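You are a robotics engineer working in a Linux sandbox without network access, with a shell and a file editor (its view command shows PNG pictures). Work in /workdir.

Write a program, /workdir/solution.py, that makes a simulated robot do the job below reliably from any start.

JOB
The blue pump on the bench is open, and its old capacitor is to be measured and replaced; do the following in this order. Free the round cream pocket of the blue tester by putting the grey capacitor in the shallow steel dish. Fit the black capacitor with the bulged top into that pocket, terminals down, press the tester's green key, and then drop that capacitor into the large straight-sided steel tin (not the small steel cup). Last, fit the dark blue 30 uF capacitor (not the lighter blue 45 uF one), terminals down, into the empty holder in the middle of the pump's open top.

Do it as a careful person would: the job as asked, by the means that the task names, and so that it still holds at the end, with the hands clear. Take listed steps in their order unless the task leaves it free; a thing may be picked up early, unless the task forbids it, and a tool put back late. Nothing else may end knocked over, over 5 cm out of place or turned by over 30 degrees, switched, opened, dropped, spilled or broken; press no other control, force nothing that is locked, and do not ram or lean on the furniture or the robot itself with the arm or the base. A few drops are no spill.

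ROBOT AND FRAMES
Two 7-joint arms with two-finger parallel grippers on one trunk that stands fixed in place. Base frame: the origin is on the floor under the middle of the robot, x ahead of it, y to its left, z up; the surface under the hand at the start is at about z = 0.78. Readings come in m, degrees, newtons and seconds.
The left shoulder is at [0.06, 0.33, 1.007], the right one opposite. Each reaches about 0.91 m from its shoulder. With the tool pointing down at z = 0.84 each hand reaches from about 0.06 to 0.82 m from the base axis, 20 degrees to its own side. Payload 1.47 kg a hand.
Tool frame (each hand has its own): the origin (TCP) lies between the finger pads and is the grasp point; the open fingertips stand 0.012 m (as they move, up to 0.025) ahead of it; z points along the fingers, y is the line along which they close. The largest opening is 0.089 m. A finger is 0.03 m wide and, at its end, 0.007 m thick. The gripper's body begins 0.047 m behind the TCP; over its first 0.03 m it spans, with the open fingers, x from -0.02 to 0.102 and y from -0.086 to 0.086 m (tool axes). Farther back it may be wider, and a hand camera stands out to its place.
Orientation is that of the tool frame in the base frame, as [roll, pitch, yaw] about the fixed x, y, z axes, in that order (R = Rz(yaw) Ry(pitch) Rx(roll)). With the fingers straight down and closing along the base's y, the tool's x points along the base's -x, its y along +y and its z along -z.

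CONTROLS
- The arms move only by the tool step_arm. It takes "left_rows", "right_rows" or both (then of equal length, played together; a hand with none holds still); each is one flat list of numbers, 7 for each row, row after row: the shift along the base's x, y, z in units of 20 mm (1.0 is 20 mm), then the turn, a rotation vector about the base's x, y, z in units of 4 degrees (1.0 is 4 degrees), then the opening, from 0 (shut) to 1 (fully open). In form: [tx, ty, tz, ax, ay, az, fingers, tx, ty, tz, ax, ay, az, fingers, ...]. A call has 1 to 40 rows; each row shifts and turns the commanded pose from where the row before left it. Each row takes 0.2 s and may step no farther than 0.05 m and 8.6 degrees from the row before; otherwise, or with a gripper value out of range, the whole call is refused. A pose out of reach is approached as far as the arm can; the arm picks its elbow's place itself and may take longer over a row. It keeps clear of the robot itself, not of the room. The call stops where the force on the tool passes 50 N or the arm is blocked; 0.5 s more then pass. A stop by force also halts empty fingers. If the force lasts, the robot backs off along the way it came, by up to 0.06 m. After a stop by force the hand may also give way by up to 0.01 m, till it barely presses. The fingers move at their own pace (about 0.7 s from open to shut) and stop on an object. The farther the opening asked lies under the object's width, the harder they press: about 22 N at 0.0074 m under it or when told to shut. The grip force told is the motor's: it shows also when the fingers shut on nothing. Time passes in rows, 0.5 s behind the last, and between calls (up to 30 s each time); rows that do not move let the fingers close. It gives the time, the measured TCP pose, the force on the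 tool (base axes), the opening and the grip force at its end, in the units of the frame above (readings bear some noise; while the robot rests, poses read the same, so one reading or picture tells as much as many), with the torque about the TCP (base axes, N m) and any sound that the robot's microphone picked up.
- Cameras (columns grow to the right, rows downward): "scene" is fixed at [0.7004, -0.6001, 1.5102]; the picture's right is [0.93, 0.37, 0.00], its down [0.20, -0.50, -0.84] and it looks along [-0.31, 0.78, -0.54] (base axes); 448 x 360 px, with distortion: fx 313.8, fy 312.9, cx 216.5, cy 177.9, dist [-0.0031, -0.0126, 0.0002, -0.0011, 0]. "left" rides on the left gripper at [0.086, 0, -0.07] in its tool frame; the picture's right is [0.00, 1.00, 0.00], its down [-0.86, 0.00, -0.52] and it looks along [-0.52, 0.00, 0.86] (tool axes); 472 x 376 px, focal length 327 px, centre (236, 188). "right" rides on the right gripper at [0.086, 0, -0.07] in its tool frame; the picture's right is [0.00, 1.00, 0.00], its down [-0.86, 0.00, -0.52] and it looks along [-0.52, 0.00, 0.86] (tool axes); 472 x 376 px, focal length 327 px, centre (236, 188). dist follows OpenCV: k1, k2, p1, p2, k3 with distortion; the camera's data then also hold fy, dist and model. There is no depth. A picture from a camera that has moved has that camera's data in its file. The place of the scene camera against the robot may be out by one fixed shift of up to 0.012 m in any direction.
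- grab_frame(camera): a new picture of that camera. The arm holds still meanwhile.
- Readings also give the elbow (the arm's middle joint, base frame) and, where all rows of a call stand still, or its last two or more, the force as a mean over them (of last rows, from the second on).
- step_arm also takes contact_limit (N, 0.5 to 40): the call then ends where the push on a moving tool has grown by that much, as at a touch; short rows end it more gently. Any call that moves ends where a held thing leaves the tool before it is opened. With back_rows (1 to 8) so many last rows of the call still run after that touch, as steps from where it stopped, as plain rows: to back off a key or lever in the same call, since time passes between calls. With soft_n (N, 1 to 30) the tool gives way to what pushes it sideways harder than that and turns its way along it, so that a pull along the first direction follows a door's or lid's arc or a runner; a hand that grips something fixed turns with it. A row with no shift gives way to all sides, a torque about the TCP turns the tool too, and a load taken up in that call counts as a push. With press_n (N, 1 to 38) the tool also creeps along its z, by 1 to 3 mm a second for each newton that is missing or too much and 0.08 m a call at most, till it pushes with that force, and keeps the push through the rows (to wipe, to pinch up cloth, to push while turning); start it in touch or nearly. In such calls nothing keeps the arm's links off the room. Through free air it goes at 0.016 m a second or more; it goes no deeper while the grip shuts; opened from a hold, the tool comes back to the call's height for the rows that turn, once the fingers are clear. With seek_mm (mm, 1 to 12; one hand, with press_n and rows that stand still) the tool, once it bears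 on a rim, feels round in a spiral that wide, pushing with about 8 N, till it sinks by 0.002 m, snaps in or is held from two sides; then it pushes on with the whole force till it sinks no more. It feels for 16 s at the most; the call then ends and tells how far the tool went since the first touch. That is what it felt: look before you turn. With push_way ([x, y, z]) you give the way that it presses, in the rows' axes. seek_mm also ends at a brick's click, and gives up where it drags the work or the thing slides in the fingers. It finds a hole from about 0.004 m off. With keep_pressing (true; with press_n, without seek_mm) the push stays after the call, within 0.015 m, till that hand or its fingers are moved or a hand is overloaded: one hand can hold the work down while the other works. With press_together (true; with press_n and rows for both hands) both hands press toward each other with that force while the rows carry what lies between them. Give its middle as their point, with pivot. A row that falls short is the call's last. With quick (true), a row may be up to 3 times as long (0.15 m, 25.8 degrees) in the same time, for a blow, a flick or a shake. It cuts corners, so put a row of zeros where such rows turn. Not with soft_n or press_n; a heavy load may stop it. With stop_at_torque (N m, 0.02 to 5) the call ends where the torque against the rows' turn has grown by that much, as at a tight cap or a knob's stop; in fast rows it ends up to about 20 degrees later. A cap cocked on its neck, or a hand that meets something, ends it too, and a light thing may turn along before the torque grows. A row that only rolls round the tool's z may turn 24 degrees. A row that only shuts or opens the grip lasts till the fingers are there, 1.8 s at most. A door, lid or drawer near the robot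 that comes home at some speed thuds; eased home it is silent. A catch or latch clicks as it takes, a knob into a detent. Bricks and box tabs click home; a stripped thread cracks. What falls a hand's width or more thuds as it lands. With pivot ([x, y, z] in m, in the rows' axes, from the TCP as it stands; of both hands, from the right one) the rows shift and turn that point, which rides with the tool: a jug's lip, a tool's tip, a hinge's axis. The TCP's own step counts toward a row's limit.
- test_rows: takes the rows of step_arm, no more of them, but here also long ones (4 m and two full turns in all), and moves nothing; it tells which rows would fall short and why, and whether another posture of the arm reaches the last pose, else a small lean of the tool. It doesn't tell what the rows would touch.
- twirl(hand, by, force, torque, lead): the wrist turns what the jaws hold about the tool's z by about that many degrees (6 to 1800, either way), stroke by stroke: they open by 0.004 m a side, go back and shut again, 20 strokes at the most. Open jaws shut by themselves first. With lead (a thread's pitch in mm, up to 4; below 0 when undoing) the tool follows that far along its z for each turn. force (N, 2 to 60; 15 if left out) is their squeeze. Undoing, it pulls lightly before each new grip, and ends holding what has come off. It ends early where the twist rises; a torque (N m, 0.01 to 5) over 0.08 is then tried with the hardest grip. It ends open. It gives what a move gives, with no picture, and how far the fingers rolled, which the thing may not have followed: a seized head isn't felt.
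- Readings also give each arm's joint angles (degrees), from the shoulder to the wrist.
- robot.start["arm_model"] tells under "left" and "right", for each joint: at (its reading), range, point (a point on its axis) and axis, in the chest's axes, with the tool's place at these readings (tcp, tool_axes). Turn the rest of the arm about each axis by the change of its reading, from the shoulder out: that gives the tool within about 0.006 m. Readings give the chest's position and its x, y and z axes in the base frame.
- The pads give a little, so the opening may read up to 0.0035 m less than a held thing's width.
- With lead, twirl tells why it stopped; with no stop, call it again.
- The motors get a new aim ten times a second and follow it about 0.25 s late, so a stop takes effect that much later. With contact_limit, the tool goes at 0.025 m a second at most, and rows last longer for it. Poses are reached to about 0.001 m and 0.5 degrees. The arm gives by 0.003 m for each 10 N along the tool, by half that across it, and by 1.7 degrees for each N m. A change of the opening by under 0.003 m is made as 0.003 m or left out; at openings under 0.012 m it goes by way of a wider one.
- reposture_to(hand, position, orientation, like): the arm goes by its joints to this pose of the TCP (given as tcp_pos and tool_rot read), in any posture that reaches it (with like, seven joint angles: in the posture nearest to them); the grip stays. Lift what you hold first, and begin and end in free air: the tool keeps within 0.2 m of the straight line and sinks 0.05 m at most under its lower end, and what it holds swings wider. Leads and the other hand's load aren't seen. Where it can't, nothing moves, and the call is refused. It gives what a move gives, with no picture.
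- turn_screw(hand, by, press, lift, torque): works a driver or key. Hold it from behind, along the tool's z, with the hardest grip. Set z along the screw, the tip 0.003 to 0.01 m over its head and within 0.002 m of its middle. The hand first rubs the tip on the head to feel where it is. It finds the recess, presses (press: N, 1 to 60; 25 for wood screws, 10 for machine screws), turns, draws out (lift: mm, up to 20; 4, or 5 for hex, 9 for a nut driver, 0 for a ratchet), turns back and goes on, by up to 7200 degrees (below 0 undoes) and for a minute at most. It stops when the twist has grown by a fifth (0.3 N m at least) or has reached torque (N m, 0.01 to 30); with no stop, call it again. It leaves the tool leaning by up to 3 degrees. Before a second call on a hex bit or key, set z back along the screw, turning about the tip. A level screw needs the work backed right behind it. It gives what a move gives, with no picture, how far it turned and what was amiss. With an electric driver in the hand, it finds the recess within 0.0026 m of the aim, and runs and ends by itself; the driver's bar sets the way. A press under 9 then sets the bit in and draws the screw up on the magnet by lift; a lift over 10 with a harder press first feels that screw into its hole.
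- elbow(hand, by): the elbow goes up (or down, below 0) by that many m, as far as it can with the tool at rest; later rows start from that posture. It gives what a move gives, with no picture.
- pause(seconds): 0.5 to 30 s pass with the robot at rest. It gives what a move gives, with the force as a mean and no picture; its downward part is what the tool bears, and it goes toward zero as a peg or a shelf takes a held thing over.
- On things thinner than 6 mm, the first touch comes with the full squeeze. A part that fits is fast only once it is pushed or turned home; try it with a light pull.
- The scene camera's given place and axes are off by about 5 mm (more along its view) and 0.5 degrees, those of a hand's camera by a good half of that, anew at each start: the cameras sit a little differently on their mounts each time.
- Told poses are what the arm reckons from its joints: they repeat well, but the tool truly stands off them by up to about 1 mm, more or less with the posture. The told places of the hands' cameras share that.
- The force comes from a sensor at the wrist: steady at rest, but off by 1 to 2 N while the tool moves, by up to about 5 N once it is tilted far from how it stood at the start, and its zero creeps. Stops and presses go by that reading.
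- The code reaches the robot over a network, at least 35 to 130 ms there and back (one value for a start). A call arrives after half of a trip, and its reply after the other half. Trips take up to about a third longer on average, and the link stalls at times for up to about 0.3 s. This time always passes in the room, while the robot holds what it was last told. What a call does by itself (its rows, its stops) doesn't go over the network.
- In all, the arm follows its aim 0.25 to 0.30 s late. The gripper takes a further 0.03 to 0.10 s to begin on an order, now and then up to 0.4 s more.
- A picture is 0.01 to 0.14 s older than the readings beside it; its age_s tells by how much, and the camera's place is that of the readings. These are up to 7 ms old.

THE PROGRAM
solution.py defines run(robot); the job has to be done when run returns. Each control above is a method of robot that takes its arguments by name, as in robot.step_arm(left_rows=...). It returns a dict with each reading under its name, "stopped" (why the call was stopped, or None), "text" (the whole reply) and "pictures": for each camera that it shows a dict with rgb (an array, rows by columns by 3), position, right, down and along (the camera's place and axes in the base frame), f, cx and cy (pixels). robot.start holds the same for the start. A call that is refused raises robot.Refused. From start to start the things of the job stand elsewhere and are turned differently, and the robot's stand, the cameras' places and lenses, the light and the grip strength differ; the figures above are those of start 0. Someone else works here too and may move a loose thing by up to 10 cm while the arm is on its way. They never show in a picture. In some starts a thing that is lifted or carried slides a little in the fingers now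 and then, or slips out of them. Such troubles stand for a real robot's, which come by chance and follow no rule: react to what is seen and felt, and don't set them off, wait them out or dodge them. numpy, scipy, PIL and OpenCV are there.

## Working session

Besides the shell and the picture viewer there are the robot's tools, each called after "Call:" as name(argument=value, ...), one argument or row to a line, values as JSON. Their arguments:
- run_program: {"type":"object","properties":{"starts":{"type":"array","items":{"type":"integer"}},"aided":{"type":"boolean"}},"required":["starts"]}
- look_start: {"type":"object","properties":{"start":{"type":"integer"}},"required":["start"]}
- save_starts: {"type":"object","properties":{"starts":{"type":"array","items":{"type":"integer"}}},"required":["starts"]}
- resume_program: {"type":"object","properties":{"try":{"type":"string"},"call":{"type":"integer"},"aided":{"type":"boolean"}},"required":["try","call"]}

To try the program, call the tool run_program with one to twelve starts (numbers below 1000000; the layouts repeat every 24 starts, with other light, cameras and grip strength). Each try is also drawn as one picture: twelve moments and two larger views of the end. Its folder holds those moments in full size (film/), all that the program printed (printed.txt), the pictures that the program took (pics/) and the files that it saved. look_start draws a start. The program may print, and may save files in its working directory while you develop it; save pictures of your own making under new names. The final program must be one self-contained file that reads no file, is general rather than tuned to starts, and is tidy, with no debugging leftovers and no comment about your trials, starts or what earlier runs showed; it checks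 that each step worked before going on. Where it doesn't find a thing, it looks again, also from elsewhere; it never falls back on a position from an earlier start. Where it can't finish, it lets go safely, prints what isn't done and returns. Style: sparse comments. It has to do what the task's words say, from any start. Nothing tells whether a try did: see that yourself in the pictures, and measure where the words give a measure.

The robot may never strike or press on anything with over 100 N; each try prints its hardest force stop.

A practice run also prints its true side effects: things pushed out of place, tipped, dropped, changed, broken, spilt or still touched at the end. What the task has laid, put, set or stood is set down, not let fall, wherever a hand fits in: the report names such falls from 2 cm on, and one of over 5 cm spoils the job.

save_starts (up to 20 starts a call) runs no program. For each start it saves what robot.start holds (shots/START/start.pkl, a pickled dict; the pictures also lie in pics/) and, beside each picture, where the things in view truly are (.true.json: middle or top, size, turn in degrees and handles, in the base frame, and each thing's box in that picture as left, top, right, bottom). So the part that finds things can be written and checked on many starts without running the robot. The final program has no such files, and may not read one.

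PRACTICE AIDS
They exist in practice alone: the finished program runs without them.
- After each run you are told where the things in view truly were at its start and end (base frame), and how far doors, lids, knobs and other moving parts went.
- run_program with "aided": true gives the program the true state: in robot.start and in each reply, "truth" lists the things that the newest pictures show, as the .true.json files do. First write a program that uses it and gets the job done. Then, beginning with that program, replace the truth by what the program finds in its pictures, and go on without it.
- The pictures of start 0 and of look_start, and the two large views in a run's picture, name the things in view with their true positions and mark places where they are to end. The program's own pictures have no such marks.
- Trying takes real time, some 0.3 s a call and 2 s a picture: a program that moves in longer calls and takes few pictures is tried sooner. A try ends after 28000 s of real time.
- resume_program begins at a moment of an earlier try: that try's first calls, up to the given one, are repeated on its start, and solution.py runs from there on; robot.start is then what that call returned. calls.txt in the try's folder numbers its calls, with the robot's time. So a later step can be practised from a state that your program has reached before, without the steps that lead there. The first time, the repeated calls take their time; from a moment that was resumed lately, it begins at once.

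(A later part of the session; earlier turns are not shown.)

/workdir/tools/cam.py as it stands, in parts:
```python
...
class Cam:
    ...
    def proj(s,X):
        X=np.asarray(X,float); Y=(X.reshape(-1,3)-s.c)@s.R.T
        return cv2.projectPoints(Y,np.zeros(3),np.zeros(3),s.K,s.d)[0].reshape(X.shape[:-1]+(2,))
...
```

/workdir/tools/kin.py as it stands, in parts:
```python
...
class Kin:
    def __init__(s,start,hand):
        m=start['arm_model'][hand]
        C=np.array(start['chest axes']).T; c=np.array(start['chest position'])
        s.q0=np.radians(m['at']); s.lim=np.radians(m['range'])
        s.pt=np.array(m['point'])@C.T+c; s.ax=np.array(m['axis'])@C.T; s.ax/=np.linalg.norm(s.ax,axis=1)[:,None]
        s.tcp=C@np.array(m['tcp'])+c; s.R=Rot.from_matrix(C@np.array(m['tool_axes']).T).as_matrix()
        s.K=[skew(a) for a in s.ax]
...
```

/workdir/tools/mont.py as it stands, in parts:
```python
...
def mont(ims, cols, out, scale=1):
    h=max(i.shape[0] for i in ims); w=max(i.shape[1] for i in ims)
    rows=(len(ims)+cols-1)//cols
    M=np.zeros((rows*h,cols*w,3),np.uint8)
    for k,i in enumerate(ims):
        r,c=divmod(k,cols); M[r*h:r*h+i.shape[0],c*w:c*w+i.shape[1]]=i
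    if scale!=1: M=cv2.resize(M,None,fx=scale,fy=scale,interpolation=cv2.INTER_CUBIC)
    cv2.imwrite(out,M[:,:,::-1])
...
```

View /workdir/v/e.png

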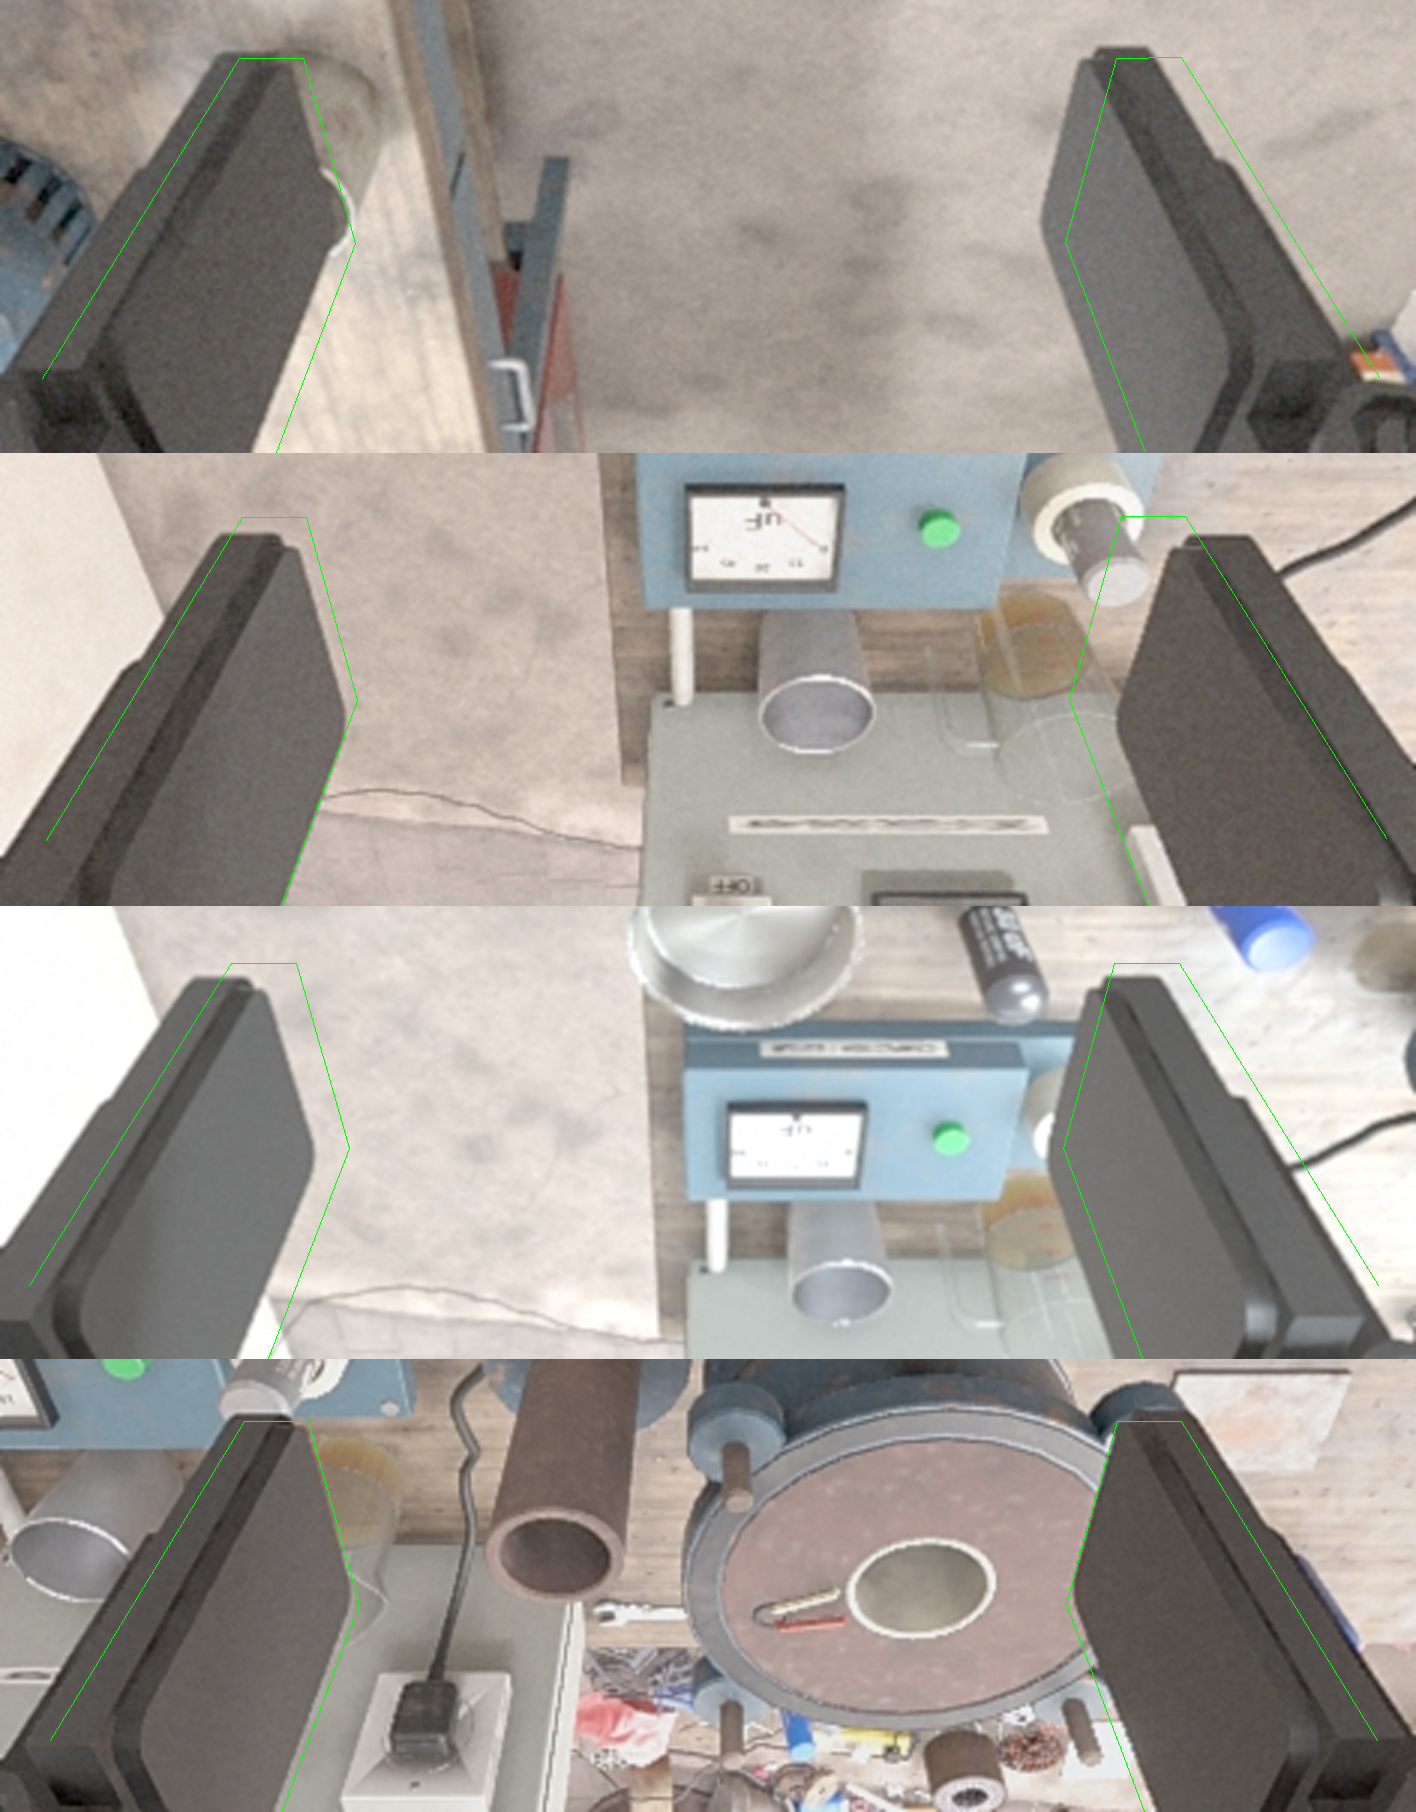

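```bash
mkdir -p /workdir/src; cd /workdir; cat > src/a_base.py <<'E'
"""Test the pump's old capacitor, scrap it, and fit the new one."""
from dataclasses import dataclass, replace

import cv2
import numpy as np
from scipy import ndimage
from scipy.optimize import least_squares
from scipy.spatial.transform import Rotation

UP = np.array([0.0, 0.0, 1.0])
BENCH_Z = 0.78
CARRY_Z = 0.895  # nothing loose on the bench stands higher

CAP_RADIUS = 0.02
CAP_LENGTH = {"grey": 0.085, "black": 0.09, "blue": 0.085}
GRIP_HEIGHT = 0.074  # of the TCP over a capacitor's terminals
KEY_RADIUS, KEY_TOP, KEY_TRAVEL, KEY_TO_POCKET = 0.012, 0.842, 0.004, 0.095


@dataclass(frozen=True)
class Round:
    """Measures of an upright round container."""
    inner: float
    outer: float
    floor: float
    rim: float


ROUNDS = {
    "pocket": Round(0.0225, 0.031, 0.801, 0.832),
    "holder": Round(0.022, 0.0245, 1.049, 1.09),
    "dish": Round(0.060, 0.075, 0.783, 0.822),
    "tin": Round(0.057, 0.060, 0.783, 0.87),
}


class Retry(Exception):
    """The step under way has to begin again with a new look."""


class GiveUp(Exception):
    """The job cannot be finished."""


def unit(v):
    return v / np.linalg.norm(v, axis=-1, keepdims=True)


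def heading(yaw):
    yaw = np.asarray(yaw, float)
    return np.stack([np.cos(yaw), np.sin(yaw), 0 * yaw], -1)


def at_height(xy, z):
    return np.array([xy[0], xy[1], z])


def tool_axes(yaw, tilt):
    """Fingers closing level, leaning by tilt from straight down toward yaw, the camera leading."""
    out = heading(yaw)
    tilt = np.asarray(tilt, float)[..., None]
    x = np.cos(tilt) * out + np.sin(tilt) * UP
    z = np.sin(tilt) * out - np.cos(tilt) * UP
    return np.stack([x, np.cross(z, x), z], -1)


@dataclass
class Capacitor:
    """The middle of the terminal end, and the way from there to the top."""
    name: str
    foot: np.ndarray
    axis: np.ndarray

    @property
    def length(self):
        return CAP_LENGTH[self.name]

    @property
    def upright(self):
        return self.axis[2] > 0.95

    @property
    def middle(self):
        return self.point(self.length / 2)

    def point(self, height):
        return self.foot + np.multiply.outer(height, self.axis)

    def moved(self, turn, shift):
        return Capacitor(self.name, turn @ self.foot + shift, turn @ self.axis)

E
cat > src/b_motion.py <<'E'

# ---------------------------------------------------------------- obstacles

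class Obstacles:
    """Upright tubes, boxes and rods, for distance queries."""

    def __init__(self, floor=BENCH_Z):
        self.floor = floor
        self.tubes, self.boxes, self.rods = [], [], []

    def tube(self, xy, outer, top, inner=-1.0):
        self.tubes.append((xy[0], xy[1], outer, inner, top))

    def box(self, origin, axes, low, high, top):
        self.boxes.append((origin, axes, (np.add(low, high)) / 2, np.subtract(high, low) / 2, top))

    def rod(self, a, b, radius):
        self.rods.append((np.asarray(a, float), np.subtract(b, a), radius))

    def distance(self, points):
        def prism(side, z, top):
            return np.hypot(np.maximum(side, 0), np.maximum(z - top, 0)) + np.minimum(np.maximum(side, z - top), 0)

        x, y, z = points[..., 0], points[..., 1], points[..., 2]
        best = z - self.floor
        for cx, cy, outer, inner, top in self.tubes:
            r = np.hypot(x - cx, y - cy)
            best = np.minimum(best, prism(np.maximum(r - outer, inner - r), z, top))
        for origin, axes, middle, half, top in self.boxes:
            d = np.abs((points[..., :2] - origin) @ axes.T - middle) - half
            side = np.linalg.norm(np.maximum(d, 0), axis=-1) + np.minimum(d.max(-1), 0)
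            best = np.minimum(best, prism(side, z, top))
        for a, ab, radius in self.rods:
            t = np.clip((points - a) @ ab / (ab @ ab + 1e-12), 0, 1)
            best = np.minimum(best, np.linalg.norm(points - a - t[..., None] * ab, axis=-1) - radius)
        return best


class Bench:
    """Where the things are, as last seen."""

    def __init__(self):
        self.places = {}
        self.capacitors = {}

    def axes(self):
        """The tester's depth (toward its switch box) and length (from key to pocket)."""
        along = unit(self.places["pocket"] - self.places["key"])
        return np.array([[along[1], -along[0]], along])

    def obstacles(self, without=(), floor=BENCH_Z):
        found = Obstacles(floor)
        found.tube((-0.02, 0.0), 0.05, 2.0)
        if "pocket" not in self.places or "holder" not in self.places:
            found.floor = 1.13
            return found
        axes, pocket, holder = self.axes(), self.places["pocket"], self.places["holder"]
        found.box(pocket, axes, (-0.072, -0.28), (0.072, 0.058), 0.802)
        found.box(pocket, axes, (-0.072, -0.28), (0.072, -0.045), 0.832)
        found.box(pocket, axes, (-0.05, -0.26), (0.05, -0.145), 0.842)
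        found.box(pocket, axes, (0.21, -0.29), (0.38, 0.19), 1.09)  # switch box
        found.box(pocket, axes, (0.175, -0.26), (0.21, 0.16), 1.02)  # its lever and plug
        found.tube(pocket + (0.29, -0.21) @ axes, 0.04, 2.0)  # its conduit
        found.tube(pocket + (0.147, 0.0) @ axes, 0.06, 0.905)  # jug
        found.tube(pocket + (0.152, -0.155) @ axes, 0.05, 0.875)  # cup
        found.tube(holder, 0.08, 1.089)
        found.tube(holder, 0.095, 0.93)
        for corner in ((1, 1), (1, -1), (-1, 1), (-1, -1)):
            found.tube(holder + 0.062 * np.array(corner) @ axes, 0.018, 1.09)
            found.tube(holder + 0.062 * np.array(corner) @ axes, 0.006, 1.116)
        found.tube(holder + (0, -0.12) @ axes, 0.028, 1.085)  # outlet pipe
        found.tube(holder + (0, -0.12) @ axes, 0.048, 0.97)
        cord = [at_height(holder + offset @ axes, z) for offset, z in (
            ((-0.08, 0), 1.065), ((-0.12, -0.005), 1.055), ((-0.132, -0.007), 1.016), ((-0.11, -0.055), 0.97),
            ((-0.07, -0.103), 0.945), ((-0.012, -0.148), 0.915), ((0.055, -0.185), 0.895))]
        cord += [at_height(pocket + offset @ axes, z) for offset, z in (
            ((0.02, 0.115), 0.87), ((0.11, 0.103), 0.846), ((0.19, 0.1), 0.88))]
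        for a, b in zip(cord, cord[1:]):
            found.rod(a, b, 0.012)
        for name, shape in ROUNDS.items():
            if name in self.places and name not in without:
                found.tube(self.places[name], shape.outer, shape.rim, shape.inner)
        for name, cap in self.capacitors.items():
            if name not in without:
                found.rod(cap.point(0.01), cap.point(cap.length - 0.012), CAP_RADIUS + 0.003)
        return found


# --------------------------------------------------------------------- arms

FULL_OPENING = 0.0887


def finger_tip(opening):
    """How far the fingertips stand ahead of the TCP; their links swing forward as they close."""
    return np.sqrt(0.055 ** 2 - (opening / 2 - 0.009) ** 2) - 0.030


def gripper_balls(opening):
    """Rows of x, y, z, radius in the tool frame; the fingers come first."""
    tip, half = finger_tip(opening), opening / 2
    fingers = [(x, s * (half + 0.004), tip - back, 0.006)
               for s in (-1, 1) for x in (-0.01, 0.01) for back in (0.005, 0.018, 0.031)]
    links = [(0, s * y, z, r) for s in (-1, 1) for y, z, r in (
        (half + 0.014, tip - 0.045, 0.018), (half + 0.026, tip - 0.062, 0.018), (half / 2 + 0.04, -0.075, 0.026),
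        (0.02, -0.07, 0.026), (0.02, -0.095, 0.042), (0.015, -0.13, 0.045))]
    rest = [(0.088, 0, -0.078, 0.028), (0.062, 0, -0.11, 0.024), (0, 0, -0.17, 0.048), (0, 0, -0.21, 0.052),
            (0, 0, -0.247, 0.056)]
    return np.array(fingers + links + rest), len(fingers)


class Kinematics:
    """One arm's joints, for many postures at once."""

    def __init__(self, start, hand):
        model = start["arm_model"][hand]
        chest, origin = np.array(start["chest axes"]).T, np.array(start["chest position"])
        self.zero = np.radians(model["at"])
        self.limits = np.radians(model["range"]) + np.radians([6, -6])
        self.limits[3, 0] = np.radians(38)  # the elbow stays bent
        self.points = np.array(model["point"]) @ chest.T + origin
        self.axes = unit(np.array(model["axis"]) @ chest.T)
        self.tcp = chest @ model["tcp"] + origin
        self.tool = Rotation.from_matrix(chest @ np.array(model["tool_axes"]).T).as_matrix()
        self.shoulder = self.points[0]
        self.sense = np.sign(self.axes[0, 2])

    def forward(self, q):
        turn, shift = np.eye(3)[None], np.zeros((1, 3))
        points, axes = np.empty((2, len(q), 7, 3))
        for j in range(7):
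            points[:, j] = turn @ self.points[j] + shift
            axes[:, j] = turn @ self.axes[j]
            k = np.cross(np.eye(3), self.axes[j])
            angle = (q[:, j] - self.zero[j])[:, None, None]
            turn = turn @ (np.eye(3) + np.sin(angle) * k + (1 - np.cos(angle)) * (k @ k))
            shift = points[:, j] - turn @ self.points[j]
        return turn @ self.tcp + shift, turn @ self.tool, points, axes

    def bearing(self, point):
        way = np.asarray(point)[..., :2] - self.shoulder[:2]
        return np.arctan2(way[..., 1], way[..., 0])

    def plain_posture(self, position, axes):
        """A first guess, with the elbow up and the whole arm in one upright plane."""
        flange = position - 0.247 * axes[..., 2]
        yaw = self.bearing(flange)
        out = heading(yaw)
        lean = np.arctan2((axes[..., 2] * out).sum(-1), -axes[..., 2, 2])
        r = ((flange - self.shoulder) * out).sum(-1) - 0.076 * np.cos(lean)
        z = flange[:, 2] - self.shoulder[2] - 0.076 * np.sin(lean)
        reach = np.clip(np.hypot(r, z), 0.15, 0.64)
        upper = np.arctan2(r, z) - np.arccos((reach ** 2 + 0.298 ** 2 - 0.351 ** 2) / (2 * reach * 0.298)) - 0.177
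        bend = np.arccos((reach ** 2 - 0.298 ** 2 - 0.351 ** 2) / (2 * 0.298 * 0.351)) + 0.4
        side = np.cross(UP, out)
        roll = np.arctan2(-(axes[..., 1] * out).sum(-1), -(axes[..., 1] * side).sum(-1))
        none = np.zeros_like(yaw)
        return np.stack([self.sense * yaw, upper, none, bend, none, np.pi - lean - upper - bend,
                         self.sense * roll], -1)

    def solve(self, position, axes, seed=None):
        """Joint angles for each pose, and whether they reach it; without a seed, the elbow is kept up."""
        position = np.atleast_2d(position)
        axes = np.broadcast_to(axes, (len(position), 3, 3))
        q = self.plain_posture(position, axes) if seed is None else np.broadcast_to(seed, (len(position), 7))
        pull = np.array([0, 0, -0.4, 0, -0.1, 0, 0]) * (seed is None)
        for step in range(24):
            q = np.clip(q, *self.limits.T)
            tcp, tool, points, joints = self.forward(q)
            turn = Rotation.from_matrix(axes @ tool.transpose(0, 2, 1)).as_rotvec()
            miss = np.hstack([position - tcp, 0.3 * turn])
            jac = np.concatenate([np.cross(joints, tcp[:, None] - points), 0.3 * joints], 2)
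            drift = pull * q * (step < 16)
            want = miss - (drift[:, None] @ jac)[:, 0]
            gram = jac.transpose(0, 2, 1) @ jac + 1e-4 * np.eye(6)
            change = drift + (jac @ np.linalg.solve(gram, want[..., None]))[..., 0]
            q = q + change / np.maximum(1, np.abs(change).max(1, keepdims=True) / 0.35)
        return np.clip(q, *self.limits.T), np.linalg.norm(miss, axis=1) < 0.0005

    def balls(self, q, opening, load=None):
        """Balls that cover the gripper, its load and the arm; how many of them are fingers and load."""
        tcp, tool, points, joints = self.forward(q)
        local, close = gripper_balls(opening)
        if load is not None:
            held = np.c_[load.point(np.array([0.018, 0.04, 0.065])), np.full(3, CAP_RADIUS + 0.002)]
            local, close = np.vstack([held, local]), close + 3
        centres = [tcp[:, None] + local[:, :3] @ tool.transpose(0, 2, 1)]
        radii = list(local[:, 3])
        shoulder, elbow, wrist = points[:, 1], points[:, 3], points[:, 5]
        back = joints[:, 4] * np.sign(((elbow - wrist) * joints[:, 4]).sum(1, keepdims=True))
        links = [(wrist + s * 0.03 * joints[:, 5], 0.055) for s in (-1, 1)]
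        links += [(wrist + t * back, 0.058) for t in (0.06, 0.12, 0.18)]
        links += [((wrist + 0.2 * back + elbow) / 2, 0.075), (elbow, 0.09), ((elbow + shoulder) / 2, 0.07)]
        centres += [centre[:, None] for centre, _ in links]
        radii += [radius for _, radius in links]
        return np.concatenate(centres, 1), np.array(radii), close

    def clearance(self, q, obstacles, opening, load=None):
        """The room left round the fingers and load, and round the rest of the arm."""
        centres, radii, close = self.balls(q, opening, load)
        room = obstacles.distance(centres) - radii
        off_base = centres[:, :-4] - self.shoulder
        base = np.hypot(np.linalg.norm(off_base[..., :2], axis=-1), np.maximum(off_base[..., 2], 0))
        room[:, :-4] = np.minimum(room[:, :-4], base - 0.07 - radii[:-4])
        return room[:, :close].min(1), room[:, close:].min(1)

    def add_to(self, obstacles, q):
        centres, radii, close = self.balls(q[None], FULL_OPENING)
        obstacles.tube(self.shoulder, 0.08, self.shoulder[2] + 0.08)
        obstacles.rod(centres[0, :close].mean(0), centres[0, -9], 0.105)
        obstacles.rod(centres[0, -9], centres[0, -6], 0.08)
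        obstacles.rod(centres[0, -6], centres[0, -2], 0.09)
        obstacles.rod(centres[0, -2], self.shoulder, 0.085)

    def route(self, start, goal, obstacles, opening, load=None):
        """The shortest chain of straight joint moves, by up to two stops, that stays clear; or None."""
        def room(q):
            return np.minimum(*self.clearance(q, obstacles, opening, load))

        def clear(a, b):
            count = int(np.abs(b - a).max() / 0.03) + 2
            t = np.linspace(0, 1, count)
            ends = np.minimum(room(np.array([a, b])) - 0.002, 0.02)
            gone = 0.1 * np.abs(b - a).max()
            need = np.minimum(0.02, np.minimum(ends[0] + gone * t, ends[1] + gone * (1 - t)))
            return (room(a + t[:, None] * (b - a)) >= need).all()

        if clear(start, goal):
            return [goal]
        (p0, p1), tools, _, _ = self.forward(np.array([start, goal]))
        tilt = np.arccos(-tools[:, 2, 2])
        spots, axes = [], []
        for t in (0, 0.25, 0.5, 0.75, 1):
            middle = p0 + t * (p1 - p0)
            far = np.linalg.norm(middle[:2] - self.shoulder[:2])
            for inward in (0, 0.08, 0.16, 0.26):
                for z in (1.0, 1.07, 1.15, 1.23, 1.32):
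                    for swing in (-0.35, 0, 0.35):
                        yaw = self.bearing(middle) + swing
                        spots.append(at_height(self.shoulder + max(far - inward, 0.22) * heading(yaw), z))
                        axes.append(tool_axes(yaw, tilt[0] + t * (tilt[1] - tilt[0])))
        stops, reached = self.solve(np.array(spots), np.array(axes))
        raised, _ = self.solve(np.array([p + h * UP for p in (p0, p1) for h in (0.05, 0.12, 0.2)]),
                               np.repeat(tools, 3, 0), np.repeat([start, goal], 3, 0))
        stops = np.vstack([stops[reached], raised])
        stops = stops[room(stops) > 0.025]
        weight = np.array([1, 1, 0.6, 0.8, 0.3, 0.3, 0.15])
        first, last = (np.linalg.norm((stops - end) * weight, axis=1) for end in (start, goal))
        for i in np.argsort(first + last)[:80]:
            if clear(start, stops[i]) and clear(stops[i], goal):
                return [stops[i], goal]
        outs = [i for i in np.argsort(2 * first + last)[:60] if clear(start, stops[i])]
        ins = [i for i in np.argsort(first + 2 * last)[:60] if clear(stops[i], goal)]
        pairs = sorted((first[i] + np.linalg.norm((stops[i] - stops[j]) * weight) + last[j], i, j)
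                       for i in outs for j in ins)
        for _, i, j in pairs[:300]:
            if clear(stops[i], stops[j]):
                return [stops[i], stops[j], goal]
        return None

E
cat > tools/dev.py <<'E'
import sys,pickle,json,glob,numpy as np
np.set_printoptions(precision=4,suppress=True,linewidth=160)
def load(parts='abcdef'):
    src=''.join(open(f).read() for f in sorted(glob.glob('/workdir/src/[%s]_*.py'%parts)))
    import types
    open('/tmp/sol_dev.py','w').write(src)
    m=types.ModuleType('sol'); sys.modules['sol']=m
    exec(compile(src,'/tmp/sol_dev.py','exec'),m.__dict__); return m
NAMES={'grey':'grey used capacitor','black':'bulged capacitor','blue':'new dark blue thirty microfarad capacitor','dish':'nut dish','tin':'scrap tin','pocket':'pocket of the capacitor tester','key':'green test key','holder':'blue pump capacitor holder'}
def start(s): return pickle.load(open(f'/workdir/shots/{s}/start.pkl','rb'))
def truth(s):
    T={}
    for c in ['scene','right','left']:
        for t in json.load(open(f'/workdir/shots/{s}/pics/000_{c}.true.json'))['things']: T[t['name']]=t
    P={k:np.array((T[n].get('centre') or T[n]['top'])[:2]) for k,n in NAMES.items() if n in T}
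    v=(P['pocket']-P['key']); v/=np.linalg.norm(v); a=np.round(np.arctan2(v[1],v[0])/(np.pi/4))*np.pi/4; v=np.array([np.cos(a),np.sin(a)]); u=np.array([v[1],-v[0]])
    P['holder']=P['pocket']-0.1*u+0.325*v
    return P
E
python3 - <<'E'
import sys; sys.path.insert(0,'tools')
from dev import *; from cam import *; from mont import mont
S=load('ab')
st=start(0)
for h in ('left','right'):
    k=S.Kinematics(st,h)
    rng=np.random.default_rng(0)
    yaw=rng.uniform(-1,1,500); r=rng.uniform(.25,.8,500)
    p=k.shoulder+r[:,None]*S.heading(yaw); p[:,2]=rng.uniform(.85,1.2,500)
    for d in (0,.5,-1.5):
        R=S.tool_axes(yaw+d,np.full(500,.54))
        q0=k.plain_posture(p,R); pp,RR,_,_=k.forward(q0)
        q,ok=k.solve(p,R); print(h,d,ok.mean(),np.median(np.linalg.norm(pp-p,axis=1)),np.median(np.abs(RR-R).max((1,2))),np.degrees(np.abs(q[ok]).max(0)).round())
# overlay balls
SS=pickle.load(open('runs/003_start0/shots.pkl','rb'))
ims=[]
def over(c,st,qs):
    im=cv2.resize(c.rgb,None,fx=2,fy=2,interpolation=cv2.INTER_CUBIC)
    for h,q in qs.items():
        cen,rad,_=S.Kinematics(st,h).balls(np.radians([q]),.0887)
        for X,r in zip(cen[0],rad):
            d=(X-c.c)@c.R[2]
            if d>.1: cv2.circle(im,tuple((2*c.proj(X)).astype(int).tolist()),int(2*r*c.K[0,0]/d),(255,0,0),1)
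    ims.append(im)
over(Cam(SS[15]['pictures']['scene']),st,{'right':[36.6,-49.9,-1.8,163.8,2.1,-13.8,-3.4],'left':[7.5,-45.7,-0.7,106.0,0.6,99.7,-2.8]})
for s in (22,5,1):
    st=start(s); over(Cam(st['pictures']['scene']),st,{h:st[h+'_joint angles'] for h in ('left','right')})
mont(ims,2,'v/e.png')
c=[Cam(start(s)['pictures']['scene']) for s in (1,4,13)]
print('mast',c[0].at([(178,518-376)],.74),c[1].at([(296,130)],.74),c[2].at([(252,116)],.74))
print('platform',c[0].at([(62,588-376),(62,535-376),(316,530-376)],.74),c[1].at([(150,127),(402,226),(430,168)],.74))
E
```

```text
left 0 0.926 0.00046724859631606995 0.0001470804968836184 [ 57.  79.   0. 173.   0.  76.   0.]
left 0.5 0.924 0.07781700457245108 0.28155510663154204 [ 64.  73.  16. 175.  65.  82.  89.]
left -1.5 0.754 0.12977829787466494 0.4985276303689915 [ 74.  59.   6. 162.  39. 110. 130.]
right 0 0.926 0.0004348202004229503 0.0002019945235320897 [ 57.  79.   0. 173.   0.  76.   0.]
right 0.5 0.924 0.0778231310131069 0.2814451781399322 [ 64.  73.  16. 175.  65.  82.  89.]
right -1.5 0.754 0.12969887211138553 0.4986962190661315 [ 74.  59.   6. 162.  39. 110. 130.]
mast [[-0.0777 -0.0119  0.74  ]] [[-0.0949  0.      0.74  ]] [[-0.089  0.016  0.74 ]]
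platform [[ 0.1646 -0.466   0.74  ]
 [-0.1084 -0.468   0.74  ]
 [ 0.1506  0.4978  0.74  ]] [[ 0.1639 -0.4605  0.74  ]
 [ 0.1676  0.4404  0.74  ]
 [-0.132   0.4572  0.74  ]]
```

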